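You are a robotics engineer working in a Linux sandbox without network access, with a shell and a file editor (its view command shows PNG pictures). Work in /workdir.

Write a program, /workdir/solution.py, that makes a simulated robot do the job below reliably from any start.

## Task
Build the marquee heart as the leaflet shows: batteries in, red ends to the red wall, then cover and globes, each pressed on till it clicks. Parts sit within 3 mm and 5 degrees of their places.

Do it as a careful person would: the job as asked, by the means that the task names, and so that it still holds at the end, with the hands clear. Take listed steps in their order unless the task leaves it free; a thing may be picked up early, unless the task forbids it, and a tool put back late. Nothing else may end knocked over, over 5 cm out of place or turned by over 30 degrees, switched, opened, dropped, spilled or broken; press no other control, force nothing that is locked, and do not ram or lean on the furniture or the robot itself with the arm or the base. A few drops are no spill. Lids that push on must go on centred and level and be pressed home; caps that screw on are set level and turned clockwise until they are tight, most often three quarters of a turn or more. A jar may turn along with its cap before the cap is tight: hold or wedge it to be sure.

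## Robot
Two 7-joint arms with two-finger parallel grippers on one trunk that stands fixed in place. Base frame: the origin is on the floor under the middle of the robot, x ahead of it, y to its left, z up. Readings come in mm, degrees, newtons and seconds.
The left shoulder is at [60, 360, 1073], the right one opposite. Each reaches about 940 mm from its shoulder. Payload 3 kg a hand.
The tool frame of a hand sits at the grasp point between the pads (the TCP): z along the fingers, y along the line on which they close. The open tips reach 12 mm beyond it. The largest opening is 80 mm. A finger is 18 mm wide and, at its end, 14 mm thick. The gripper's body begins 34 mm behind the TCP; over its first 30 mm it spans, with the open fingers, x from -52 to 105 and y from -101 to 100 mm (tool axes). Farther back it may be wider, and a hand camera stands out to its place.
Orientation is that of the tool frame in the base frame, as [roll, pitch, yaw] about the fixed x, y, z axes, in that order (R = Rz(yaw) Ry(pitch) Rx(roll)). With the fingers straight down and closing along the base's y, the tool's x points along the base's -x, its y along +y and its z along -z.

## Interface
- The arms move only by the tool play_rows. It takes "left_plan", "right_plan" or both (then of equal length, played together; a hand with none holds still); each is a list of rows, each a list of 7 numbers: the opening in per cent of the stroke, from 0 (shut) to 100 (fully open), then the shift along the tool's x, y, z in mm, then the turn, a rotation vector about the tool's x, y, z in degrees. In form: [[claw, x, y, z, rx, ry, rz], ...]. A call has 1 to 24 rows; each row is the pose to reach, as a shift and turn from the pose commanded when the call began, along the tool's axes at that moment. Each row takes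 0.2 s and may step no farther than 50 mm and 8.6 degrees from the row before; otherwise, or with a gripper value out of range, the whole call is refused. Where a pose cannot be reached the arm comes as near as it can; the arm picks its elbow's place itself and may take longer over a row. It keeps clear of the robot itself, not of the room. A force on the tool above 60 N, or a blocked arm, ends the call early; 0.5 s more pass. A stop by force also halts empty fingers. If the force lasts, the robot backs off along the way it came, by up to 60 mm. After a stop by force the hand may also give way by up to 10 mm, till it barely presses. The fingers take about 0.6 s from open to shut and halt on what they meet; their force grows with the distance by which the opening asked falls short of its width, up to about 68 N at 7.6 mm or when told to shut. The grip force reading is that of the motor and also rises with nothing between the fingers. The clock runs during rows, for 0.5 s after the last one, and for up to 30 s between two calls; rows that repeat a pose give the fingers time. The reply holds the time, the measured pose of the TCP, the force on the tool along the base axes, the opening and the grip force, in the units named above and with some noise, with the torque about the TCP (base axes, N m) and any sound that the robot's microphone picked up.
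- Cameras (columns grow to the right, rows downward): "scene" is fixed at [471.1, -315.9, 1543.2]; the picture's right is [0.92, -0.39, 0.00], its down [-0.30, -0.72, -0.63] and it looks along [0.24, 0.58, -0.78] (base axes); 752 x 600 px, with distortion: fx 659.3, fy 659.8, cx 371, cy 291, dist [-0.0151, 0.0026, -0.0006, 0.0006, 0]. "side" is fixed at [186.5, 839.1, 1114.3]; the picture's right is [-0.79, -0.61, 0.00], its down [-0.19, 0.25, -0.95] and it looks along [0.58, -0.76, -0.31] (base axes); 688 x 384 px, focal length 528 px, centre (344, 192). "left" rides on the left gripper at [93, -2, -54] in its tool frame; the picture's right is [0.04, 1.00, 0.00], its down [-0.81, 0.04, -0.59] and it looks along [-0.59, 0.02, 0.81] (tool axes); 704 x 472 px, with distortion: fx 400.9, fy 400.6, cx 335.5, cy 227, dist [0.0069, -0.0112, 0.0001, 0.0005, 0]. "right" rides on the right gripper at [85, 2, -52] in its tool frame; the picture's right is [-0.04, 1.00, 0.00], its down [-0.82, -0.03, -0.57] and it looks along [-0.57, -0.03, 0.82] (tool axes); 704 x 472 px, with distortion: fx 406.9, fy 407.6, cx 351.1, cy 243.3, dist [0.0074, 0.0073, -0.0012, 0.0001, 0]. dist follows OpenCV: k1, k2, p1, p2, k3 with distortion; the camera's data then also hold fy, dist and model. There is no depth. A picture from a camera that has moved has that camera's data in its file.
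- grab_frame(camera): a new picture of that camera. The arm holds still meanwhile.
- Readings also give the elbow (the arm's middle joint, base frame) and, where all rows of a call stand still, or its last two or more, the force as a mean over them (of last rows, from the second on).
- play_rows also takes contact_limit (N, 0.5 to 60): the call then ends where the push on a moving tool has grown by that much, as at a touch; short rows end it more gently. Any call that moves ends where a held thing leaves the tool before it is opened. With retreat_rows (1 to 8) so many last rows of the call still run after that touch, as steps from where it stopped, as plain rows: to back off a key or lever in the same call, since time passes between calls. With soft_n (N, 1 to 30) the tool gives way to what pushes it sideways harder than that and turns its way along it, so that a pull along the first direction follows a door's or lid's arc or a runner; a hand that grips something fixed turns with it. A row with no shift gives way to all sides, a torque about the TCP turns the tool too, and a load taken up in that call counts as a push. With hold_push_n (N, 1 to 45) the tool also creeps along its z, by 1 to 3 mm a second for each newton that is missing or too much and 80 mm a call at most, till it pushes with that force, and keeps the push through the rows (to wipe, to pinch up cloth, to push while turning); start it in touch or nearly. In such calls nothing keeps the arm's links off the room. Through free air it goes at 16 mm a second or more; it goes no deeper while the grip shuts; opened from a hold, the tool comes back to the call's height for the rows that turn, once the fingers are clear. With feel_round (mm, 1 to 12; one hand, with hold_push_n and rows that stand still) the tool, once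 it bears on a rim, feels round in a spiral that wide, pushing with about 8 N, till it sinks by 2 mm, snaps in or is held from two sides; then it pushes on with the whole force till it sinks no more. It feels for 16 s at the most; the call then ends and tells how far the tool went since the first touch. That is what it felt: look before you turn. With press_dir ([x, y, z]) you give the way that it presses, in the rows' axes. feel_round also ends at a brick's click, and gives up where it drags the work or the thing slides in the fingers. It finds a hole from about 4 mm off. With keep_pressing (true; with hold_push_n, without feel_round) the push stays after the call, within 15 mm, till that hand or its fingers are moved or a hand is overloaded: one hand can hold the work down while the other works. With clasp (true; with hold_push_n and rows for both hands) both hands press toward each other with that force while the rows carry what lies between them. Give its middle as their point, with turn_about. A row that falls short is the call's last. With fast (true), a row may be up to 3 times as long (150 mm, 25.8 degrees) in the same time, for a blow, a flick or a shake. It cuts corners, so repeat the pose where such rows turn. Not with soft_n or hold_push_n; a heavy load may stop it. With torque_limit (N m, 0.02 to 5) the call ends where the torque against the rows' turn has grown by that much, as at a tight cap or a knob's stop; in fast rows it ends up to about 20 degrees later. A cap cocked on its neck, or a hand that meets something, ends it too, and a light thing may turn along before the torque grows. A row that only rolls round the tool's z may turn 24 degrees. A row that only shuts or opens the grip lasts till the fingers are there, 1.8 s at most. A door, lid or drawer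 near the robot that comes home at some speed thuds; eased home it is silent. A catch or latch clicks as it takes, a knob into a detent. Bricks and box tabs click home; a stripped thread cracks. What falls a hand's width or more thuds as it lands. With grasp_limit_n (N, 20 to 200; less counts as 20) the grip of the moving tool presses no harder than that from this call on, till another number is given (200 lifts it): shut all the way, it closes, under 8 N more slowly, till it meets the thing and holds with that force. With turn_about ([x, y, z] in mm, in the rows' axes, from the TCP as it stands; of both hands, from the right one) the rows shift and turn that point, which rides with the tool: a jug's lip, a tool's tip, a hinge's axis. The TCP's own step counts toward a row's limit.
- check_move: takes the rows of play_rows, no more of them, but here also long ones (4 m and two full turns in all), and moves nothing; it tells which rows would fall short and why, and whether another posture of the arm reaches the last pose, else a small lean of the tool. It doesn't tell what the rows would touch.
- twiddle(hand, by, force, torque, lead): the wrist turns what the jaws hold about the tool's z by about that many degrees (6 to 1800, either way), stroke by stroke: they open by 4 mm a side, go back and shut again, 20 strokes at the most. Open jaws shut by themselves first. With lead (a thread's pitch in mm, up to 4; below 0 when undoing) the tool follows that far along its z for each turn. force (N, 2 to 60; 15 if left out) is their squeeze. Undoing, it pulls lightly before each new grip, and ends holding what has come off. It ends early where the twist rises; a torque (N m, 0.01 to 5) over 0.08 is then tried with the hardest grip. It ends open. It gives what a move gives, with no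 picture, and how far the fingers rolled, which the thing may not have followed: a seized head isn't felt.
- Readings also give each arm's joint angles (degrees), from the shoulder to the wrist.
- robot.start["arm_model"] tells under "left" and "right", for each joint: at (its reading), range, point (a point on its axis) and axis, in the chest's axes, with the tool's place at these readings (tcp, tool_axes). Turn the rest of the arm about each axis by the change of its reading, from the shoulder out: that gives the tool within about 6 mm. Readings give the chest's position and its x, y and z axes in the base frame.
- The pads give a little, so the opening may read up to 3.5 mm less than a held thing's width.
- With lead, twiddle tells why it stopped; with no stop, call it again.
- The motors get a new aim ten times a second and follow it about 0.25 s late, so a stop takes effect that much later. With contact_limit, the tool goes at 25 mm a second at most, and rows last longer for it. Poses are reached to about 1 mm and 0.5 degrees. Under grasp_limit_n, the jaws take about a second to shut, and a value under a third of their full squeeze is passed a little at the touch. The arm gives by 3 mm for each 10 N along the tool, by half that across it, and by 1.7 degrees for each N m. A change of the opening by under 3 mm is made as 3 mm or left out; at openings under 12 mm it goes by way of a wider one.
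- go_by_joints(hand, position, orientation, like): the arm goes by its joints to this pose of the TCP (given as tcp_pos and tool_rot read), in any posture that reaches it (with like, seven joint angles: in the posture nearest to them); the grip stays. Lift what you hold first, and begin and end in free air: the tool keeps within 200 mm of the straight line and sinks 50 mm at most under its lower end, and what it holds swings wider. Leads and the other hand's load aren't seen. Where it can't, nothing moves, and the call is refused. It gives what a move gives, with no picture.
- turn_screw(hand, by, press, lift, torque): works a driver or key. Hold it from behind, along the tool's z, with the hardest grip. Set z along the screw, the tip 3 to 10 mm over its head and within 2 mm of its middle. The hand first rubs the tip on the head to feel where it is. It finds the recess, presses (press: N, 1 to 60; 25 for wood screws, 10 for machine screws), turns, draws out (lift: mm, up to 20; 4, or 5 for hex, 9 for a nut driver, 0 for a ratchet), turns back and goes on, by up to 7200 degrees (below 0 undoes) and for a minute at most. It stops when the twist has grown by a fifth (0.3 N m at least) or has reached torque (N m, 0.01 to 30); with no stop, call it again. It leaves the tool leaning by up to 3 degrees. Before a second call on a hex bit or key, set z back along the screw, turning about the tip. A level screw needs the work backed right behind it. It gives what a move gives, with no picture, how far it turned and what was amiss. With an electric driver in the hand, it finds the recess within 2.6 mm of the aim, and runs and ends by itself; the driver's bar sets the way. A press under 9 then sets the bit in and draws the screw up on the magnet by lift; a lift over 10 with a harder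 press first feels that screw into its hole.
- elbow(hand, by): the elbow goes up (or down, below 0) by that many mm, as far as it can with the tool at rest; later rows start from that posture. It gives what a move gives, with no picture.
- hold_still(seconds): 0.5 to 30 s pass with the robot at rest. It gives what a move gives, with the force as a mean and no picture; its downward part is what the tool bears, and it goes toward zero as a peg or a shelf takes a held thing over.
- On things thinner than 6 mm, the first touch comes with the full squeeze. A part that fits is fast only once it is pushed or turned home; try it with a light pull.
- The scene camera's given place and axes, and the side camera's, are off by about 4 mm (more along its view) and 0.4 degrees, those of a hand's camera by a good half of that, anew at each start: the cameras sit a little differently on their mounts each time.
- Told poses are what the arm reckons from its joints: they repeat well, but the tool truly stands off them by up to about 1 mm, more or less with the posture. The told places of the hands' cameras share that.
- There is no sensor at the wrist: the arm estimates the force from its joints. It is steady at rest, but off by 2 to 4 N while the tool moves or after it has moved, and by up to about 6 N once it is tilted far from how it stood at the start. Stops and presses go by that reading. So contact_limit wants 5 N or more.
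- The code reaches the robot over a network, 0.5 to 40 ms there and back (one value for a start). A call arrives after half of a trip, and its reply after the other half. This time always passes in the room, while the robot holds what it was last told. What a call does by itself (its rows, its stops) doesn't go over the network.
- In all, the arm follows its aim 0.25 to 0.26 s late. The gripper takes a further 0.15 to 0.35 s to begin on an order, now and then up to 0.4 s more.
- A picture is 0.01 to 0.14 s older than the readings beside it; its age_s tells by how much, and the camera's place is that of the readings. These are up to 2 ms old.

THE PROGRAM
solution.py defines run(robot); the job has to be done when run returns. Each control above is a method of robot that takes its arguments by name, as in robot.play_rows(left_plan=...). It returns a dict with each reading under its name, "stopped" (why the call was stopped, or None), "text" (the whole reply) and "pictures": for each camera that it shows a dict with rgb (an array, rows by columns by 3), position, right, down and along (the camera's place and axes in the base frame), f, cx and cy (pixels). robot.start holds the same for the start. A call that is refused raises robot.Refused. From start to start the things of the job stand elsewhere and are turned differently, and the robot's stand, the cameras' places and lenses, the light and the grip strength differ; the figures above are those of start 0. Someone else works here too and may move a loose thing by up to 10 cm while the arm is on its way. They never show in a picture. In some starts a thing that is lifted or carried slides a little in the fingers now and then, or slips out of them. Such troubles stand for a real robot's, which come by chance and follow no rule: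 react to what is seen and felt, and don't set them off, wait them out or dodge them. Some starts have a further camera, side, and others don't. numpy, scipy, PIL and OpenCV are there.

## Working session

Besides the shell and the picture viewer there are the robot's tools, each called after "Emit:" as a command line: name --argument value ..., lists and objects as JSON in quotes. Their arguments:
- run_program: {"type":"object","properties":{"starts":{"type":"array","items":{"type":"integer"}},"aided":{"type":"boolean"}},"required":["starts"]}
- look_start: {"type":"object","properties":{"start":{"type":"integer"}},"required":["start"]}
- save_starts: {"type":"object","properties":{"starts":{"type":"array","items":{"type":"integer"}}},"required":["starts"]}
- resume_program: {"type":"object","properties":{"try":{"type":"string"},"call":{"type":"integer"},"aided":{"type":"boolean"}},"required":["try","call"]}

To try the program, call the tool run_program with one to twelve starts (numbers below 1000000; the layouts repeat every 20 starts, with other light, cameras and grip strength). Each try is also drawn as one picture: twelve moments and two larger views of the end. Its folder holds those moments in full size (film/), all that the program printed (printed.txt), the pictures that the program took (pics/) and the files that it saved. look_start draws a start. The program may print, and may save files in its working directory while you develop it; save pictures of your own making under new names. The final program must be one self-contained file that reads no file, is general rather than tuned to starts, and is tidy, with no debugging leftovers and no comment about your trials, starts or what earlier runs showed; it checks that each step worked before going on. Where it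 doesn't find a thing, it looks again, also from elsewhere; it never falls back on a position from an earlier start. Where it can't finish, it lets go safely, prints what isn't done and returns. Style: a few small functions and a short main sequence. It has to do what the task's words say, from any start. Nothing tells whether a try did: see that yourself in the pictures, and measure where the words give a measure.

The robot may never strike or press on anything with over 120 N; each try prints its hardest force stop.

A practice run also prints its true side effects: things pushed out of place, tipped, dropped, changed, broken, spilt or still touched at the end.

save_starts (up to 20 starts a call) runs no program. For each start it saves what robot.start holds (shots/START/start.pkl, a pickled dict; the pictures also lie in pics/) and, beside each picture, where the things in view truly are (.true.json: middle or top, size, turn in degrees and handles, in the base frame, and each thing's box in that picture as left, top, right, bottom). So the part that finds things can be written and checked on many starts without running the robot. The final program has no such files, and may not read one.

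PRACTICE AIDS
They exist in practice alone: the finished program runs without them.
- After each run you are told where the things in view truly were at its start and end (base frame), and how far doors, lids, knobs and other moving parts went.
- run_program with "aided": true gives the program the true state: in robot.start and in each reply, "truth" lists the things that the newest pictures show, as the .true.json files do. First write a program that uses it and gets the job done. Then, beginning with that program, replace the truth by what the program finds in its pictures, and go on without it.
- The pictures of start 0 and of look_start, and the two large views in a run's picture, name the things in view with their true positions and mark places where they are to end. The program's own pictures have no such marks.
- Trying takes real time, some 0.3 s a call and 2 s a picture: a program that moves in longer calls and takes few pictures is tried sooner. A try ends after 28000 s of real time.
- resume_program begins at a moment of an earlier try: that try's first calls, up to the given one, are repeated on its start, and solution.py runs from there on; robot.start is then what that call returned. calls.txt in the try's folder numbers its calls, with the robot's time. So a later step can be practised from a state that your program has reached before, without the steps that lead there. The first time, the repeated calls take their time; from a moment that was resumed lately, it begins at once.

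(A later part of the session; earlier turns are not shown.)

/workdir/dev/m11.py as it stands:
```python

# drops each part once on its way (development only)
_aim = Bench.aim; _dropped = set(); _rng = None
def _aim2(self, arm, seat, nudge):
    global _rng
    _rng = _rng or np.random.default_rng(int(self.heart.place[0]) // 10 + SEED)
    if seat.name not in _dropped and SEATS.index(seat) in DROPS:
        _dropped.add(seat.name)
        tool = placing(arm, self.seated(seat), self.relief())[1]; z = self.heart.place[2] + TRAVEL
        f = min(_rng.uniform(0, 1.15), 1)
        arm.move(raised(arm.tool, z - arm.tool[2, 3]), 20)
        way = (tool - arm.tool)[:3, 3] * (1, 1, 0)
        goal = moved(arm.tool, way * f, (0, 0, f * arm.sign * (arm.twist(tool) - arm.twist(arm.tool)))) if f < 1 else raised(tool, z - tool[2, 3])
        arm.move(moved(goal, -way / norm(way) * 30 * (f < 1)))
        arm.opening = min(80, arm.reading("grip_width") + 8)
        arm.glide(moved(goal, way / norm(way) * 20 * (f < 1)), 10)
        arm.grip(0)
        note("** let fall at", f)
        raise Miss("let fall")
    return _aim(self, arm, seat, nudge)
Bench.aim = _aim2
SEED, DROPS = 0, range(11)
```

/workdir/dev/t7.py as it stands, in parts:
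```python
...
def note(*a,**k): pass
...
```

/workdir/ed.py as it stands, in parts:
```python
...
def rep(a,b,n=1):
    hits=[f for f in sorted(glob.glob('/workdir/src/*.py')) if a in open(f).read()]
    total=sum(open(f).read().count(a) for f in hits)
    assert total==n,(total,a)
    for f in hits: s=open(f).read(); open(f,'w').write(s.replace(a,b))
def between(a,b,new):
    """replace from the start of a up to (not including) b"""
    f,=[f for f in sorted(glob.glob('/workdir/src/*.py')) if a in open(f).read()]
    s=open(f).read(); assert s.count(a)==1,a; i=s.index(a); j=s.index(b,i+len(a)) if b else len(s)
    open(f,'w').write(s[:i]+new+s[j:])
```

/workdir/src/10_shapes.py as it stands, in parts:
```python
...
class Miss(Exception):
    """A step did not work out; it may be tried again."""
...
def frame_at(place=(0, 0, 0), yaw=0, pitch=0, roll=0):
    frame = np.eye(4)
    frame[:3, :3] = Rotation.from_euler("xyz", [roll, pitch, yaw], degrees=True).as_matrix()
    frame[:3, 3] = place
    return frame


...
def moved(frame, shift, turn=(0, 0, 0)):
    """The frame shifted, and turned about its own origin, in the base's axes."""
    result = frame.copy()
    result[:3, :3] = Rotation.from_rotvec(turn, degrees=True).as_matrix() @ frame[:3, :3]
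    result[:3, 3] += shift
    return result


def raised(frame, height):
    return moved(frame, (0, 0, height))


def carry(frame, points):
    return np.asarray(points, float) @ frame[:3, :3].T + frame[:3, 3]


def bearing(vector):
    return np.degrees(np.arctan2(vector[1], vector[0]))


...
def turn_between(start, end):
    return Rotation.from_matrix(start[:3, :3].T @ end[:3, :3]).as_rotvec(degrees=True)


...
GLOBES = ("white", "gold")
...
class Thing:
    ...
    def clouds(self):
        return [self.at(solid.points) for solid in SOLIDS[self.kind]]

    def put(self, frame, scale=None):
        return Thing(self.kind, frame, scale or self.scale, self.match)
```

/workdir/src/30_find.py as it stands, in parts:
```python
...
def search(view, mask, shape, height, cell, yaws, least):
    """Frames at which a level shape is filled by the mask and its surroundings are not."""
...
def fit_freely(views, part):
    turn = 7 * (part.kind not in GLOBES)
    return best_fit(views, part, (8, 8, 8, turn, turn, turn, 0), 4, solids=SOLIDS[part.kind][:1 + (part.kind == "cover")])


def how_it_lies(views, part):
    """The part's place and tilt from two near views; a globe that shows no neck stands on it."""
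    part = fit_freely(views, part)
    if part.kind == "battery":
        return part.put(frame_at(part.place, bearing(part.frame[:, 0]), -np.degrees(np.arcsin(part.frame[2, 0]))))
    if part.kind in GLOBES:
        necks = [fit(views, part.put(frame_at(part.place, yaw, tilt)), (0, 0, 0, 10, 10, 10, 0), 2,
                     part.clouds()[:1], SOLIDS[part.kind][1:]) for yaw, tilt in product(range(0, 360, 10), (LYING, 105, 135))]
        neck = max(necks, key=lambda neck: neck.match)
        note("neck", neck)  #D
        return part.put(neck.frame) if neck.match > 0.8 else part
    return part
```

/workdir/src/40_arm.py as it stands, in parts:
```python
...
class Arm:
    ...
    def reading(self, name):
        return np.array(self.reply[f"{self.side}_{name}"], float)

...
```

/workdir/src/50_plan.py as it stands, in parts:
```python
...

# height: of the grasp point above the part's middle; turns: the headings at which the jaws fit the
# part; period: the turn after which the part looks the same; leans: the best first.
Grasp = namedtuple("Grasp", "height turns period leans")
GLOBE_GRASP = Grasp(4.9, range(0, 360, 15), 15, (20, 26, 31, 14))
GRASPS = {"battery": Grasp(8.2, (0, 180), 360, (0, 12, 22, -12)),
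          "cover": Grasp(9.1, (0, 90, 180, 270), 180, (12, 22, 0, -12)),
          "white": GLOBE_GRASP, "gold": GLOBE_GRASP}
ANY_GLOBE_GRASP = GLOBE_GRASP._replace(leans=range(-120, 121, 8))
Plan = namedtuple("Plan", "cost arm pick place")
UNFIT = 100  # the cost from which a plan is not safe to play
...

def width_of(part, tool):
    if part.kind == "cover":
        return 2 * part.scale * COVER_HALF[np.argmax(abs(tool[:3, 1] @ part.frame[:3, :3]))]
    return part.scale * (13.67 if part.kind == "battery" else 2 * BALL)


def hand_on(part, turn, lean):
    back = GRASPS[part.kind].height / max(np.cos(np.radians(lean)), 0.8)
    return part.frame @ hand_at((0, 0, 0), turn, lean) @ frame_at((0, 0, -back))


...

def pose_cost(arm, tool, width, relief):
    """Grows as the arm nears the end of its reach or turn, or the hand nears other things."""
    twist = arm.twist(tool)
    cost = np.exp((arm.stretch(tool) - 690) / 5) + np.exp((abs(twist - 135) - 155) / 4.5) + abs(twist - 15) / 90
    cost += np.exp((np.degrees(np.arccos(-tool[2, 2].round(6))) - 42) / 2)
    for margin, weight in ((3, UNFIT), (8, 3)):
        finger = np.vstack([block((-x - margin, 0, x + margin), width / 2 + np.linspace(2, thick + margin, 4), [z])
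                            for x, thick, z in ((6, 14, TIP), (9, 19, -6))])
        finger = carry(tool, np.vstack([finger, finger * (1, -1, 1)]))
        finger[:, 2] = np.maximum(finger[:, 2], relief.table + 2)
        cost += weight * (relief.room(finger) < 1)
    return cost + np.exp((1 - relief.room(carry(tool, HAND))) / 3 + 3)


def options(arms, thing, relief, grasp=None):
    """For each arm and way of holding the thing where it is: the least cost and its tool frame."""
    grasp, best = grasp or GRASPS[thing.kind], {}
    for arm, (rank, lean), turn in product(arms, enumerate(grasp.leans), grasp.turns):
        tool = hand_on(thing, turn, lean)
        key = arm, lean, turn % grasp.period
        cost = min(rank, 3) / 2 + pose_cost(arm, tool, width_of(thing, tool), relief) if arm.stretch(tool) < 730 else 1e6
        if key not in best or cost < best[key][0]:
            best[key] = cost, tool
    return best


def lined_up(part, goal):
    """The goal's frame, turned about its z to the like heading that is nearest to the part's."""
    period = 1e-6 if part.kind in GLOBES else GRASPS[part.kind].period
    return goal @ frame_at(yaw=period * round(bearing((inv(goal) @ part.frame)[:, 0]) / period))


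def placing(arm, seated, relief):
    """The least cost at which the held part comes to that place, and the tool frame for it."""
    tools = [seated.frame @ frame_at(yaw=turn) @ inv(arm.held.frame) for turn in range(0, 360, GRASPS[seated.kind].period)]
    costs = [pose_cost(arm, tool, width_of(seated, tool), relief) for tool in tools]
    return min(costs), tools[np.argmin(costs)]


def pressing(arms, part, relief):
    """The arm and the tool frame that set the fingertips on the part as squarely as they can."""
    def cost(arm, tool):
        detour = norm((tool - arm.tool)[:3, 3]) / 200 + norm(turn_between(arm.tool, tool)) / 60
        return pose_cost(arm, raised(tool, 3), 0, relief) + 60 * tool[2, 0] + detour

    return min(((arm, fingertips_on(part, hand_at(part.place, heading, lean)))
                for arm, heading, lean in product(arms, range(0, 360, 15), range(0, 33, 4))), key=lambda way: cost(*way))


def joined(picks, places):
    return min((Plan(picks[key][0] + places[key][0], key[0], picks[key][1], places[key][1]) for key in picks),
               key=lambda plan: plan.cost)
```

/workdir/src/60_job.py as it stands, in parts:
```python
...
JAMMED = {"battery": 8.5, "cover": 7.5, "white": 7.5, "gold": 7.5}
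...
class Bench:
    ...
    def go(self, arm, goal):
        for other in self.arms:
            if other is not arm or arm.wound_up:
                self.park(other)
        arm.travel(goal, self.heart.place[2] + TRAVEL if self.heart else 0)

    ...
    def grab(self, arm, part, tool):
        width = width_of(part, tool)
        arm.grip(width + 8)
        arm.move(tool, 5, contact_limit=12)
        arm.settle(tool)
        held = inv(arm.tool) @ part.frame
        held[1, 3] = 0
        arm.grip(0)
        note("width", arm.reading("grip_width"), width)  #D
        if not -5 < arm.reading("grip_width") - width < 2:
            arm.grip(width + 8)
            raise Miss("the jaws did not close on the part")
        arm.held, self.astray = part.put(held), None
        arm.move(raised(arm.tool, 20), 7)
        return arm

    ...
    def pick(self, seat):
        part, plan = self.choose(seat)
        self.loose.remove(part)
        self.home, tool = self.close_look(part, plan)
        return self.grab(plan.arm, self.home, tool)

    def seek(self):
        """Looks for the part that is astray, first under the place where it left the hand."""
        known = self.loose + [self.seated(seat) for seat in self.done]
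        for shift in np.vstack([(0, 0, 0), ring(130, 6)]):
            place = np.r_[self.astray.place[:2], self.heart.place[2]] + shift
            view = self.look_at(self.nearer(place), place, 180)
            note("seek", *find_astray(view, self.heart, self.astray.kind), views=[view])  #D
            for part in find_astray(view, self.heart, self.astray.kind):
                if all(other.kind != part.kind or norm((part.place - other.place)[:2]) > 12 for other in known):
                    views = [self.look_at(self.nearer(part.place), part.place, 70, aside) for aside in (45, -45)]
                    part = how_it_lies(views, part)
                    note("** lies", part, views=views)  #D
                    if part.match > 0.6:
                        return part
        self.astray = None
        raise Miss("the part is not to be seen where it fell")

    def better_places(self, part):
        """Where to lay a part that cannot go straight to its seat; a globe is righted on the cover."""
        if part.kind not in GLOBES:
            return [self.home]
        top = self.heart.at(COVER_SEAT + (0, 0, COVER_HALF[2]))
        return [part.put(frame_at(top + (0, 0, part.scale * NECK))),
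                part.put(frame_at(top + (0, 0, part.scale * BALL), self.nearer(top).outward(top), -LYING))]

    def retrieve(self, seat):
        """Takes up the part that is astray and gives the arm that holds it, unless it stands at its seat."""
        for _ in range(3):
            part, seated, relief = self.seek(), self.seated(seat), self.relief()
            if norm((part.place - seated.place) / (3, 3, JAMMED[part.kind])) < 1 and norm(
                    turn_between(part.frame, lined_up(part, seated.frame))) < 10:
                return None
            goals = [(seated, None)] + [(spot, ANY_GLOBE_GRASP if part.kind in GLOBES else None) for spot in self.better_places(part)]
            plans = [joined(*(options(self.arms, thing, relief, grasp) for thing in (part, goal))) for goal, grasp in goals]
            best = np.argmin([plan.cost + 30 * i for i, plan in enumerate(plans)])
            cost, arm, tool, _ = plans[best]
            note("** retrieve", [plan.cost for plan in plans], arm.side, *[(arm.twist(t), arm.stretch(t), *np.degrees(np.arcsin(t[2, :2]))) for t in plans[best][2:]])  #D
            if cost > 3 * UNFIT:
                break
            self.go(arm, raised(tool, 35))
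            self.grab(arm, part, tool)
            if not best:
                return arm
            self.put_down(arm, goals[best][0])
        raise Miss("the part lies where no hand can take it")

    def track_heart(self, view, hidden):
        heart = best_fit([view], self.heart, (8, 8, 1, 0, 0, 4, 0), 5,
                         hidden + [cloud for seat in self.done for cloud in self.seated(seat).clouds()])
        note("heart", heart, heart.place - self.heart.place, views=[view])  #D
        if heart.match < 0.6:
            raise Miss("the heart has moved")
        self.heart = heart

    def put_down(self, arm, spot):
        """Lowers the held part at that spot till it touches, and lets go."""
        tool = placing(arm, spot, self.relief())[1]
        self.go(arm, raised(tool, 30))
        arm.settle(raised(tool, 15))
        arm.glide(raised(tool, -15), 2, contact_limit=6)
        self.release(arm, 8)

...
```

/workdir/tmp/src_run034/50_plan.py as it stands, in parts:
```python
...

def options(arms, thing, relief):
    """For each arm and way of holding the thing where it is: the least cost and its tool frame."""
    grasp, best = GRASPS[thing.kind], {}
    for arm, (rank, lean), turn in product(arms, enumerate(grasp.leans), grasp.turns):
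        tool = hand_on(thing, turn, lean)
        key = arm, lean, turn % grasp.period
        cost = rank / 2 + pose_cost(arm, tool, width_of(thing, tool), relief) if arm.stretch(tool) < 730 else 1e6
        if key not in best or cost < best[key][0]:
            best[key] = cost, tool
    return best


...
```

View /workdir/tmp/a.png

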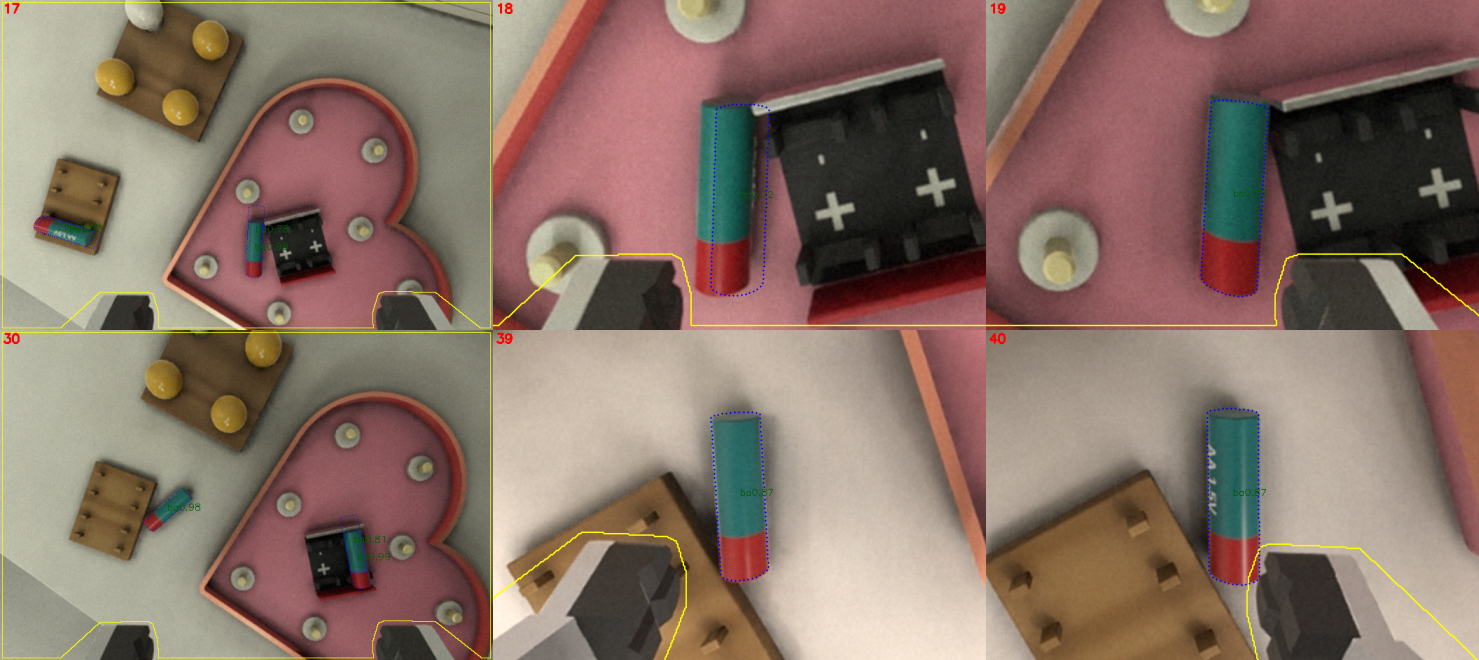

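```bash
cd /workdir && cat > dev/t24.py <<'E'
import sys,glob,re
import numpy as np
for d in sorted(sum((glob.glob(f'/workdir/runs/{r}*') for r in sys.argv[1:]),[])):
    try: L=open(d+'/notes.txt').read().splitlines()
    except: continue
    out=[]; 
    for l in L:
        if ' == ' in l: out.append([l.split(' == ')[1][0],np.zeros(3)])
        m=re.search(r' held \[([^]]*)\] \[([^]]*)\]',l)
        if m and out: out[-1][1]+=np.array(m[2].split(),float)
    print(d[-12:].ljust(12),' '.join(f"{k}{v[2]:+.1f}" + (f"(x{v[0]:+.1f})" if abs(v[0])>1.2 else '') for k,v in out))
E
python3 dev/t24.py 01 022 028 034 | cut -c1-150
```

```text
010_start114 b-1.0 b-1.6(x+1.9) c-0.5 w-0.4 w-0.3 w-0.4 w-0.1 g+0.5 g-0.3 g-1.0 g+0.4(x-1.2)
010_start115 b+0.8 b-0.2 c-0.6(x+1.7) w+0.8 w+0.6 w+0.5 w-0.5 g+1.2 g+0.1 g-0.2 g-0.1
010_start116 b-1.2 b-0.7 c+0.2 w-0.1 w+0.2 w+0.1 w+0.2 g-0.0 g+0.1 g+0.2 g+0.4
010_start117 b-0.7 b+0.6(x+1.3) c-0.5(x+1.5) w+0.2 w+0.2 w+1.2 w+0.7 g-0.1 g+0.8(x-1.6) g+0.9 g+0.1(x-1.6)
010_start118 b+0.1 b-0.5(x+1.3) c-0.4 w+2.4(x-2.0) w+0.7 w+0.7 w+0.4 g+1.1(x-2.0) g+0.3 g+0.3 g+0.7
010_start128 b+0.0 b-0.6 c+0.3 w-1.2(x+1.7) w-0.9 w+0.2 w-0.4 g+0.2 g+1.8(x-1.6) g+0.8 g+0.5
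010_start131 b+4.7(x-3.6) b+2.0 c+1.0 w+1.7(x-2.1) w-0.4 w+0.3 w+1.3(x-1.4) g-0.5 g+1.2(x-2.2) g+1.6(x-2.1) g+0.8
010_start133 b+0.2 b+0.7 c+0.1 w+0.7 w-0.5 w-0.6 w+0.8 g+0.9 g+0.9 g+0.8(x-1.2) g+1.1
011_start128 
012_start128 
s/013_start0 b-0.0 b-0.6 c+0.1 w-0.2 w-0.5 w+0.5 w-0.3 g+0.5 g-0.1 g-0.2 g+0.0
013_start109 b+0.5 b+0.1 c+1.9 w+0.1 w+0.9 w+0.3 w+0.3 g-0.0 g+0.2 g-0.5 g+0.2
013_start118 b+0.3 b-1.2 c-0.8 w+0.2 w-0.4 w+0.2 w+0.1 g+0.2 g+0.2 g+0.2 g-0.3
013_start119 b+0.7 b-0.3 c+0.3 w+0.1 w+0.2 w+0.6 w+0.0 g+0.8 g+0.0 g-0.0 g+0.1
014_start200 b+1.2 b+0.5 c-0.0 w+1.0 w-0.4 w+0.0 w+0.9 g-0.0 g+0.2 g+0.2 g+0.8
014_start201 b-0.8 b-1.0 c-0.3 w+0.2 w+0.1 w+0.3 w-0.2 g-0.7 g+0.3 g+0.2 g+0.1
014_start202 b+0.2 b+0.0 c+0.7 w+0.5 w+0.1 w+0.3 w-0.1 g+0.3 g+0.5 g+0.2 g+0.9
014_start203 b-0.1 b-0.5 c-0.1 w+0.0 w-0.7 w-0.0 w+0.9 g-0.0 g+0.3 g+0.3 g+0.6
014_start204 b-0.8 b-0.3 c+0.0 w+0.2 w+0.1 w-0.3 w+0.8 g+0.2 g-0.1 g-0.7 g+0.4
014_start205 b-0.5 b-0.0 c+2.5 w+0.5 w+0.0 w+0.1 w-0.2 g-1.0 g-0.2 g-0.6 g-0.1
014_start206 b-0.5 b+0.5 c-0.7 w+0.8 w+0.5 w-0.5 w+0.4 g+0.3 g+0.3 g+0.1 g-0.4
014_start207 b+2.0 b-0.5 c+0.1 w+0.2 w+0.7 w-0.2 w+0.0 g-0.1 g-0.2 g-0.3 g+0.4
014_start208 b+1.2 b-0.6 c+0.4 w+0.6 w+1.0 w+0.0 w-0.1 g+0.0 g+0.7 g+0.3 g-0.7
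014_start209 b-1.2 b-0.3 c+0.5 w+1.0 w-0.2 w-0.5 w-0.3 g+0.2 g-0.1 g-0.7 g+0.1
014_start210 b-0.7 b-0.3 c+0.6 w+0.4 w+0.6 w+0.7 w+0.2 g-0.1 g+0.3 g-0.1 g+0.2
014_start211 b-0.0 b-0.1 c+0.0 c-0.2 w+0.6 w+0.3 w-0.2 w+0.4 g-1.1 g-0.2 g-0.1 g+0.2
015_start208 w+0.0 w+0.0 w+0.0 w+0.0 g+0.0 g+0.0 g+0.0 g+0.0
016_start212 b+0.3 b-0.5 c+1.9 w-0.1 w-0.4 w-0.1 w+0.1 g+0.3 g-0.4 g+1.0 g-0.2
016_start213 b-0.8 b-0.0 c+0.0 c-0.3 w-1.4 w+1.0 w-0.3 w-0.1 g+0.7 g+0.1 g+0.1 g+0.0
016_start214 b+0.7 b-0.6 c-0.3 w+0.5 w-0.4 w-0.5 w+0.1 g+0.2 g-0.4 g-0.3 g-0.2
016_start215 b-0.4 b+0.0 c-0.0 w-0.1 w-0.2 w+0.5 w+0.4 g+0.3 g-0.0 g-0.2 g-0.9
016_start216 b+0.9 b-0.0 c+0.0 c+0.4 w+0.4 w-0.2 w+1.1 w+0.3 g+0.2 g-0.0 g+1.6 g+0.0
016_start217 b+0.2 b-0.4 c+1.5 w+0.0 w+2.2 w+0.1 w+0.4 g-0.3 g+0.7 g-0.0 g+0.1
016_start218 b+0.1 b-0.2 c-0.5 w+0.6 w+0.1 w+0.0 w-0.5 g+0.6 g+0.6 g-0.2 g+0.3
016_start219 b+1.5 b+1.4 c-1.0 w+0.3 w+0.3 w+1.1 w-0.7 w-3.8(x-2.0) w+0.0 w+0.0
016_start220 b+0.2 b+0.8 c-0.1 w+0.9 w+0.2 w-0.2 w+0.3 g-0.2 g-0.2 g-0.3 g-0.0
016_start221 b+1.0 b-0.8 c+0.3 w-0.8 w+0.8 w+0.4 w+1.1 g+0.3 g+1.2 g+0.1 g+0.3
016_start222 b+0.3 b-0.3 c+0.7 w+0.6 w-0.0 w-0.3 w+1.1 g+0.6 g-0.4 g-0.1 g-0.2
016_start223 b+0.2 b+0.0 c-0.2 w-0.2 w+0.3 w+0.4 w+0.6 g+0.9 g+0.1 g+0.8 g+0.3
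017_start219 
018_start202 
019_start202 
022_start204 b-0.2 b-0.3 c-0.9 w-0.2 w-0.1 w+0.4 w+0.2 g-0.4 g+0.8 g-0.5 g-0.1
022_start214 b+1.0 b+0.0 c-0.1 w+0.8 w+0.1 w+0.8 w-0.4 g-0.4 g+0.1 g+0.2 g-0.4
022_start216 b+0.3 b-0.5 c+0.2 w+0.8 w+0.4 w+0.3 w+0.4 g+0.6 g-0.2 g+0.5 g+0.0
022_start219 b-0.1 b-1.2 c+0.0 w+0.4 w-0.3 w+0.1 w-0.1 g-0.9 g-0.0 g+0.2 g-0.4
022_start224 b+0.4 b-0.1 c-0.6 w-0.0 w-0.5 w-0.1 w+1.6 g+0.1 g-0.3 g-0.0 g-0.2
022_start225 b+0.1 b+0.3 c+1.0 w+1.1 w+0.1 w+0.5 w+0.1 g-0.6 g+0.6 g-0.8 g-0.4
022_start226 b+1.1 b-0.4 c-0.8 w+1.3 w+2.5 w+0.9 w-0.4 g-0.1 g-0.2 g-0.4 g-1.1
022_start227 b-0.1 b+0.3 c+0.1 w+0.1 w+0.7 w-0.3 w+0.2 g-0.8 g-0.3 g-0.3 g+0.8
028_start118 b+0.4 b-0.1 c+0.4 w-0.1 w+0.4 w+1.0 w+0.5 g+0.0 g+0.2 g-1.1 g-0.0
028_start201 b-0.9 b-0.4 c-0.4 w+0.2 w-0.3 w-0.6 w-0.4 g-0.4 g+0.1 g+0.0 g-0.2
028_start204 b-0.4 b-0.3 c-0.1 w+0.0 w-0.3 w-0.0 w+0.3 g-0.0 g-0.2 g+0.1 g-0.3
028_start228 b+0.7 b-0.1 c-0.1 w+0.5 w+0.5 w+0.1 w+0.7 g+0.1 g+0.0 g+0.6 g+0.6
028_start229 b+0.8 b+0.0 c+0.1 w+0.1 w-0.3 w-0.3 w+0.1 g-0.0 g+0.2 g+0.1 g+0.2
028_start230 b+1.6 b+0.7 c+0.3 w+0.4 w+1.1 w+0.4 w+0.1 g-0.3 g+0.3 g+0.2 g-0.6
028_start231 b-0.0 b-0.9 c+0.3 w-0.1 w+0.1 w+0.3 w-0.0 g+0.4 g-0.9 g+1.2 g+0.3
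028_start232 b+0.1 b-0.7 c+0.1 w+0.5 w+0.8 w+0.3 w+1.0 g-0.2 g+0.1 g-0.4 g-0.5
028_start233 b-0.2 b+0.5 c-0.4 w+0.1 w-0.1 w-0.1 w+0.3 g-0.1 g-0.1 g-0.0 g-0.2
028_start234 b+0.8 b-0.4 c+0.7 w+1.1 w-0.4 w-0.1 w+0.6 g+0.4 g-1.1 g+1.4 g+0.3
028_start235 b+0.4 b-0.2 c+1.2 w-0.0 w+0.1 w+0.1 w-0.0 g+0.0 g+0.4 g-0.5 g+0.2
028_start236 b+0.9 b+0.8 c+0.6 w+0.2 w-1.2 w+0.3 w+1.1 g+0.2 g+0.1 g-0.3 g+0.4
034_start237 b+0.2 b+0.5 c+0.9 w+0.1 w+0.4 w-0.1 w-0.3 g+0.0 g+0.2 g+0.6 g-0.6
034_start238 b+0.0 b+0.0 b+0.0 b+0.0 b+1.7 b+0.0 b+0.0 b+0.0 b+0.0 b+0.0
034_start239 b+0.0 b+0.0 b-1.4 b-0.3 c-0.6 w+0.2 w-0.6 w-0.0 w-0.2 g-0.1 g-0.2 g+0.1 g-0.7
034_start240 b+0.6 b+0.5 c+0.2 w+0.9 w+1.5 w+0.5 w+0.8 g+0.2 g-0.7 g-0.2 g-0.1
034_start241 b+0.0 b-0.6 c+0.8 w-0.2 w-0.5 w-0.3 w-0.1 g+0.0 g-0.0 g-0.1 g-0.2
034_start242 b+0.2 b+0.0 b+0.3 c+0.6 c+0.0 c+0.0 c+0.0 c+0.0
034_start243 b+1.0 b-0.2 c+0.1 w+0.7 w+0.3 w+0.5 w+1.1 g+0.0 g+0.7 g-0.2 g+0.2
034_start244 b+0.4 b-0.5 c+0.8 w+0.4 w+0.1 w+0.4 w+0.5 g-0.2 g-0.2 g+0.1 g+0.3
034_start245 b+1.2 b+1.5 c+0.0 w+0.4 w-0.1 w-0.3 w+0.7 g+0.6 g-0.1 g+0.0 g+0.9
034_start246 b+0.2 b+0.0 c-0.0 w+0.6 w+0.8 w-0.6 w+0.7 g+0.8 g-0.4 g+0.1 g+0.7
034_start247 b+0.8 b+0.1 c-0.5 w-1.2 w+0.3 w+0.3 w+0.2 g+0.7 g+0.3 g-0.2 g-0.0
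034_start248 b-0.2 b-1.1 c+0.0 w+0.2 w+1.0 w-0.7 w+0.1 g+0.1 g-0.3 g-0.0 g-0.2
```

```bash
cd /workdir && python3 - <<'E'
from ed import *
between('def how_it_lies(', '    if part.kind == "battery":\n        return part.put(frame_at(part.place, bearing', '''def how_it_lies(views, part, ray):
    """The place and tilt of a part first seen along that ray; a globe that shows no neck stands on it."""
    part = max((fit_freely(views, part.put(moved(part.frame, step * ray / norm(ray)))) for step in range(-20, 21, 5)),
               key=lambda part: part.match)
''')
between('# height: of the grasp point','Plan = namedtuple(','''# height: of the grasp point above the part's middle; turns: the headings at which the jaws fit the
# part; period: the turn after which the part looks the same; leans: the best first.
Grasp = namedtuple("Grasp", "height turns period leans")
GLOBE_GRASP = Grasp(4.9, range(0, 360, 15), 15, (20, 26, 31, 14))
GRASPS = {"battery": Grasp(8.2, (0, 180), 360, (0, 12, 22, -12)),
          "cover": Grasp(9.1, (0, 90, 180, 270), 180, (12, 22, 0, -12)),
          "white": GLOBE_GRASP, "gold": GLOBE_GRASP}
''')
between('def width_of(','def hand_on(','''def width_of(part, tool):
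    return 2 * abs((np.vstack(part.clouds()) - part.place) @ tool[:3, 1]).max()


''')
between('def pose_cost(','    for margin, weight in','''def pose_cost(arm, tool, part, relief):
    """Grows as the arm nears the end of its reach or turn, or the hand nears other things."""
    twist, stretch, lean = arm.twist(tool), arm.stretch(tool), np.degrees(np.arccos(-tool[2, 2].round(6)))
    if stretch > 730 or lean > 55:
        return 1e6
    cost = np.exp((stretch - 690) / 5) + np.exp((abs(twist - 135) - 155) / 4.5) + abs(twist - 15) / 90 + np.exp((lean - 42) / 2)
    width = width_of(part, tool) if part else 0
''')
between('def options(','        if key not in best','''def options(arms, thing, relief):
    """For each arm and way of holding the thing where it is: the least cost and its tool frame."""
    grasp, best = GRASPS[thing.kind], {}
    for arm, (rank, lean), turn in product(arms, enumerate(grasp.leans), grasp.turns):
        tool = hand_on(thing, turn, lean)
        key, cost = (arm, lean, turn % grasp.period), rank / 2 + pose_cost(arm, tool, thing, relief)
''')
between('def placing(','def pressing(','''def placing(arm, held, goal, relief):
    """The least cost at which a part, held so, comes to that place, and the tool frame for it."""
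    tools = [goal.frame @ frame_at(yaw=turn) @ inv(held) for turn in range(0, 360, GRASPS[goal.kind].period)]
    costs = [pose_cost(arm, tool, goal, relief) for tool in tools]
    return min(costs), tools[np.argmin(costs)]


''')
rep('pose_cost(arm, raised(tool, 3), 0, relief)','pose_cost(arm, raised(tool, 3), None, relief)')
rep('placing(arm, spot, self.relief())','placing(arm, arm.held.frame, spot, self.relief())')
rep('placing(arm, self.seated(seat), self.relief())','placing(arm, arm.held.frame, self.seated(seat), self.relief())')
s=open('src/50_plan.py').read().rstrip('\n')+'''


def makeshifts(arms, part, goals, relief):
    """For each place of the fingers beside a fallen part, the best plan to lay it at one of the goals."""
    def plans(spot, awkward):
        for arm, turn, lean in product(arms, (0, 180), range(-40, 41, 10) if globe else (0, 20, -15)):
            tool = hand_on(part.put(spot), turn, lean)
            cost = awkward + abs(lean) / 10 + pose_cost(arm, tool, part, relief)
            for rank, goal in enumerate(goals if cost < 2 * UNFIT else [], 1):
                yield Plan(cost + 30 * rank + placing(arm, inv(tool) @ part.frame, goal, relief)[0], arm, tool, goal)

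    globe = part.kind in GLOBES
    for turn, aside in product(range(0, 180, 30 if globe else 90), (0, 5, -5) if globe else (0, 5, -5, 13, -13)):
        spot = frame_at(part.place, bearing(part.frame[:, 1]) + turn) @ frame_at((aside, 0, 0))
        yield from sorted(plans(spot, abs(aside) + abs(turn - 90) / 10), key=lambda plan: plan.cost)[:1]


'''
open('src/50_plan.py','w').write(s)
rep('''        if not -5 < arm.reading("grip_width") - width < 2:''','''        if not width / 2 < arm.reading("grip_width") < width + 2:''')
rep('part = how_it_lies(views, part)','part = how_it_lies(views, part, part.place - view.place)')
between('    def retrieve(self, seat):','    def track_heart(','''    def take_up(self, part, plans):
        """Tries plan after plan till the fingers get hold of the part; gives that plan."""
        for plan in sorted((plan for plan in plans if plan.cost < 3 * UNFIT), key=lambda plan: plan.cost)[:8]:
            note("** take", plan.cost, plan.arm.side, plan.place if isinstance(plan.place, Thing) else "seat", plan.arm.twist(plan.pick), plan.arm.stretch(plan.pick), np.degrees(np.arcsin(plan.pick[2, :2])), width_of(part, plan.pick), carry(inv(plan.pick), part.place))  #D
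            self.go(plan.arm, raised(plan.pick, 35))
            with suppress(Miss):
                self.grab(plan.arm, part, plan.pick)
                return plan
        raise Miss("the part lies where no hand can take it")

    def retrieve(self, seat):
        """Takes up the part that is astray and gives the arm that holds it, unless it stands at its seat."""
        for _ in range(4):
            part, seated, relief = self.seek(), self.seated(seat), self.relief()
            askew = norm(turn_between(part.frame, lined_up(part, seated.frame)))
            if askew < 10 and (abs(part.place - seated.place) < (3, 3, JAMMED[part.kind])).all():
                return None
            direct = joined(options(self.arms, part, relief), options(self.arms, seated, relief))
            plan = self.take_up(part, [direct, *makeshifts(self.arms, part, self.better_places(part), relief)])
            if plan is direct:
                return plan.arm
            self.put_down(plan.arm, plan.place)
        raise Miss("the part cannot be set right")

''')
E
sed -i 's/placing(arm, self.seated/placing(arm, arm.held.frame, self.seated/' dev/m11.py; python3 build.py dev/m11.py
```

```text
1241 lines
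```

Emit:
resume_program --try "034_start238" --call 1 --aided true

```text
start 238: the program ran to its end; ended at 629 s after 410 calls; force stops 0; side effects: none; picture: runs/038_start238/film.png
truly, at the start (base frame, mm): battery middle [638.0, 45.0, 756.0], turned 93.0 degrees; battery middle [679.0, 47.0, 756.0], turned 93.0 degrees; battery cover middle [544.0, -409.0, 753.0], turned 162.0 degrees; white globe middle [684.0, -416.0, 767.0], turned 154.0 degrees; white globe middle [716.0, -495.0, 767.0], turned 151.0 degrees; white globe middle [843.0, 32.0, 767.0], turned -38.0 degrees; white globe middle [740.0, -440.0, 767.0], turned 80.0 degrees; gold globe middle [783.0, 37.0, 767.0], turned 37.0 degrees; gold globe middle [660.0, -472.0, 767.0], turned -74.0 degrees; gold globe middle [838.0, -28.0, 767.0], turned 22.0 degrees; gold globe middle [777.0, -23.0, 767.0], turned 143.0 degrees; battery rest middle [659.0, 46.0, 749.0], turned -87.0 degrees; globe holder middle [810.0, 4.0, 747.0], turned -95.0 degrees; marquee heart middle [697.0, -155.0, 754.0], turned -146.0 degrees; sugar tin middle [749.0, 273.0, 750.0], turned -151.0 degrees; globe holder middle [700.0, -456.0, 747.0], turned -113.0 degrees
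truly, at the end (base frame, mm): battery middle [637.0, -14.0, 748.0], turned 159.0 degrees; battery middle [708.0, -170.0, 764.0], turned -146.0 degrees; battery cover middle [544.0, -409.0, 753.0], turned 162.0 degrees; white globe middle [684.0, -416.0, 767.0], turned 154.0 degrees; white globe middle [716.0, -495.0, 767.0], turned 151.0 degrees; white globe middle [843.0, 32.0, 767.0], turned -38.0 degrees; white globe middle [740.0, -440.0, 767.0], turned 80.0 degrees; gold globe middle [783.0, 37.0, 767.0], turned 37.0 degrees; gold globe middle [660.0, -472.0, 767.0], turned -74.0 degrees; gold globe middle [838.0, -28.0, 767.0], turned 22.0 degrees; gold globe middle [777.0, -23.0, 767.0], turned 143.0 degrees; globe holder middle [700.0, -456.0, 747.0], turned -113.0 degrees; pink mailer right front ear middle [722.0, 451.0, 743.0], turned to -0.0 degrees (shut 90.0, open 0.0); pink mailer front wall middle [773.0, 555.0, 743.0], turned to 0.0 degrees (shut 90.0, open 0.0)
truly, parts that move: pink mailer right front ear turns from 90 (shut) to 0 (open) degrees: -0 at the start, -0 to -0 on the way, -0 at the end; pink mailer right inner wall turns from 90 (shut) to 0 (open) degrees: 0 at the start, 0 to 0 on the way, 0 at the end; pink mailer right wall top turns from 90 (shut) to 0 (open) degrees: 0 at the start, 0 to 0 on the way, 0 at the end; pink mailer right outer wall turns from 90 (shut) to 0 (open) degrees: -0 at the start, -0 to -0 on the way, -0 at the end; pink mailer front wall turns from 90 (shut) to 0 (open) degrees: 0 at the start, 0 to 0 on the way, 0 at the end
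battery 1: let fall
battery 2: let fall
battery 2: the part lies where no hand can take it
battery 2: the part lies where no hand can take it
battery 2: the part lies where no hand can take it
battery 2: the part lies where no hand can take it
Not done (no way on at the battery 2): battery 2, cover, white globe 1, white globe 2, white globe 3, white globe 4, gold globe 1, gold globe 2, gold globe 3, gold globe 4
```

```bash
cd /workdir && cat > dev/r.sh <<'E'
d=$(ls -d /workdir/runs/$1* | tail -1); grep -E "\*\*|MISS|neck|==|Error|File|!!|SAY|end cpu" $d/notes.txt | grep -vE "MISS let fall|\*\* dropped" | sed 's/ t[0-9]* / /; s/\*\* //' | cut -c1-${2:-170}
E
sh dev/r.sh 038
```

```text
c41 == battery 1 right 2.4 [[121.1 663.2] [-17.5 594.7]] 0.00
c57 let fall at 0.67
c79 lies battery[691.6 -99.6 760.6] y170.0 m0.92 err[1.6 -0.59 0.57] #18 #19
c79 take 4.2 right seat 32.5 604.0 [-0.35 0.00] 14.0 [0.00 -0.00 8.2]
c105 == battery 2 right 1.9 [[122.5 628.6] [-15.2 586.5]] 0.00
c124 let fall at 0.61
c149 lies battery[639.8 -6.1 748.6] y151.0 m0.94 err[0.78 -0.11 0.58] #28 #29
c149 take 1.20 right seat 60.5 600.3 [0.56 0.00] 14.0 [-0.00 0.00 8.2]
c157 take 31.7 right battery[638.6 44.4 756.4] y92.2 m0.96 err[-0.42 50.4 8.4] 60.4 601.2 [0.00 0.00] 14.0 [-0.00 0.00 8.2]
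c165 take 36.7 right battery[638.6 44.4 756.4] y92.2 m0.96 err[-0.42 50.4 8.4] 60.1 603.7 [0.00 0.00] 14.0 [-5.0 0.00 8.2]
c173 take 36.7 right battery[638.6 44.4 756.4] y92.2 m0.96 err[-0.42 50.4 8.4] 60.8 598.8 [0.00 0.00] 14.0 [5.0 0.00 8.2]
c181 take 40.0 left battery[638.6 44.4 756.4] y92.2 m0.96 err[-0.42 50.4 8.4] 93.2 607.3 [0.00 0.00] 48.9 [0.00 0.00 8.2]
c187 take 44.7 right battery[638.6 44.4 756.4] y92.2 m0.96 err[-0.42 50.4 8.4] 59.5 607.6 [0.00 0.00] 14.0 [-13.0 0.00 8.2]
c193 take 44.7 right battery[638.6 44.4 756.4] y92.2 m0.96 err[-0.42 50.4 8.4] 61.4 595.0 [0.00 0.00] 14.0 [13.0 0.00 8.2]
c198 take 45.0 left battery[638.6 44.4 756.4] y92.2 m0.96 err[-0.42 50.4 8.4] 92.8 607.0 [0.00 0.00] 48.9 [-5.0 0.00 8.2]
c204 MISS the part lies where no hand can take it
c221 lies battery[639.3 -9.1 749.0] y153.5 m0.91 err[1.32 -0.10 0.99] #32 #33
c221 take 1.21 right seat 57.8 597.8 [0.79 0.00] 14.0 [0.00 0.00 8.2]
c229 take 31.7 right battery[638.6 44.4 756.4] y92.2 m0.96 err[0.58 53.4 8.4] 57.8 599.2 [0.00 0.00] 14.0 [-0.00 0.00 8.2]
c237 take 36.7 right battery[638.6 44.4 756.4] y92.2 m0.96 err[0.58 53.4 8.4] 57.4 601.9 [0.00 0.00] 14.0 [-5.0 0.00 8.2]
c242 take 36.7 right battery[638.6 44.4 756.4] y92.2 m0.96 err[0.58 53.4 8.4] 58.1 596.6 [0.00 0.00] 14.0 [5.0 0.00 8.2]
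c247 take 40.1 left battery[638.6 44.4 756.4] y92.2 m0.96 err[0.58 53.4 8.4] 96.0 608.4 [0.00 0.00] 48.9 [0.00 0.00 8.2]
c253 take 44.7 right battery[638.6 44.4 756.4] y92.2 m0.96 err[0.58 53.4 8.4] 56.8 606.2 [0.00 0.00] 14.0 [-13.0 0.00 8.2]
c259 take 44.7 right battery[638.6 44.4 756.4] y92.2 m0.96 err[0.58 53.4 8.4] 58.7 592.5 [0.00 0.00] 14.0 [13.0 0.00 8.2]
c264 take 45.1 left battery[638.6 44.4 756.4] y92.2 m0.96 err[0.58 53.4 8.4] 95.5 607.9 [0.00 0.00] 48.9 [-5.0 0.00 8.2]
c270 MISS the part lies where no hand can take it
c287 lies battery[638.8 -11.9 748.8] y155.8 m0.92 err[0.79 -0.87 0.78] #36 #37
c287 take 1.19 right seat 55.3 598.6 [-0.57 0.00] 14.0 [0.00 -0.00 8.2]
c295 take 31.7 right battery[638.6 44.4 756.4] y92.2 m0.96 err[0.58 55.4 8.4] 55.3 597.4 [0.00 0.00] 14.0 [0.00 -0.00 8.2]
c300 take 36.7 right battery[638.6 44.4 756.4] y92.2 m0.96 err[0.58 55.4 8.4] 54.9 600.3 [0.00 0.00] 14.0 [-5.0 -0.00 8.2]
c308 take 36.7 right battery[638.6 44.4 756.4] y92.2 m0.96 err[0.58 55.4 8.4] 55.6 594.6 [0.00 0.00] 14.0 [5.0 -0.00 8.2]
c313 take 40.1 left battery[638.6 44.4 756.4] y92.2 m0.96 err[0.58 55.4 8.4] 98.5 609.5 [0.00 0.00] 48.9 [0.00 0.00 8.2]
c319 take 44.6 right battery[638.6 44.4 756.4] y92.2 m0.96 err[0.58 55.4 8.4] 54.4 604.8 [0.00 0.00] 14.0 [-13.0 -0.00 8.2]
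c325 take 44.7 right battery[638.6 44.4 756.4] y92.2 m0.96 err[0.58 55.4 8.4] 56.2 590.2 [0.00 0.00] 14.0 [13.0 -0.00 8.2]
c330 take 45.1 left battery[638.6 44.4 756.4] y92.2 m0.96 err[0.58 55.4 8.4] 98.1 608.8 [0.00 0.00] 48.9 [-5.0 0.00 8.2]
c336 MISS the part lies where no hand can take it
c353 lies battery[638.5 -14.6 748.7] y158.4 m0.77 err[1.5 -0.57 0.71] #40 #41
c353 take 1.16 right seat 52.5 597.7 [-0.87 0.00] 14.0 [0.00 0.00 8.2]
c361 take 31.6 right battery[638.6 44.4 756.4] y92.2 m0.96 err[1.6 58.4 8.4] 52.5 595.8 [0.00 0.00] 14.0 [0.00 -0.00 8.2]
c366 take 36.6 right battery[638.6 44.4 756.4] y92.2 m0.96 err[1.6 58.4 8.4] 52.2 598.9 [0.00 0.00] 14.0 [-5.0 -0.00 8.2]
c371 take 36.6 right battery[638.6 44.4 756.4] y92.2 m0.96 err[1.6 58.4 8.4] 52.9 592.9 [0.00 0.00] 14.0 [5.0 -0.00 8.2]
c376 take 40.1 left battery[638.6 44.4 756.4] y92.2 m0.96 err[1.6 58.4 8.4] 101.3 610.7 [0.00 0.00] 48.9 [-0.00 0.00 8.2]
c385 take 44.6 right battery[638.6 44.4 756.4] y92.2 m0.96 err[1.6 58.4 8.4] 51.6 603.7 [0.00 0.00] 14.0 [-13.0 -0.00 8.2]
c394 take 44.6 right battery[638.6 44.4 756.4] y92.2 m0.96 err[1.6 58.4 8.4] 53.4 588.2 [0.00 0.00] 14.0 [13.0 -0.00 8.2]
c399 take 45.1 left battery[638.6 44.4 756.4] y92.2 m0.96 err[1.6 58.4 8.4] 100.9 609.7 [0.00 0.00] 48.9 [-5.0 0.00 8.2]
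c408 MISS the part lies where no hand can take it
c408 SAY no way on at the battery 2
c410 end cpu 59.6
```

```bash
cd /workdir && python3 dev/v.py 038_ 3 0.7 27 28:2 41:2; awk '$1>="c181" && $1<="c204" && length($1)==4' runs/038_start238/moves.txt | grep -E "contact|stopped" | cut -c1-190
```

```text
c187 t261.7 l 8 [71.1 0.60 0.36 35.3 0.00 0.10 0.12] {'contact_limit': 12} -> [640.0 -7.0 768.4] [-179.9 0.10 61.1] [1.30 0.00 3.1] 57.0 j7 -84.7 stopped in row 7 (left hand): the force on t
c193 t276.1 r 7 [27.4 0.76 0.67 34.6 -0.20 0.10 0.22] {'contact_limit': 12} -> [651.0 -11.5 768.6] [-179.6 -0.10 -28.7] [-0.90 -1.5 3.3] 22.1 j7 -105.7 stopped in row 7 (right hand): the for
c198 t282.2 r 8 [27.4 -0.01 -0.39 35.3 -0.10 0.00 0.22] {'contact_limit': 12} -> [629.4 0.70 768.7] [-179.8 0.10 -29.3] [-0.60 -0.80 3.6] 22.1 j7 -102.6 stopped in row 8 (right hand): the fo
c204 t295.4 l 8 [71.1 0.85 -0.18 35.6 0.20 0.20 0.32] {'contact_limit': 12} -> [642.6 -2.5 768.5] [180.0 0.20 60.8] [1.6 1.6 2.7] 57.0 j7 -85.0 stopped in row 8 (left hand): the force on the
```

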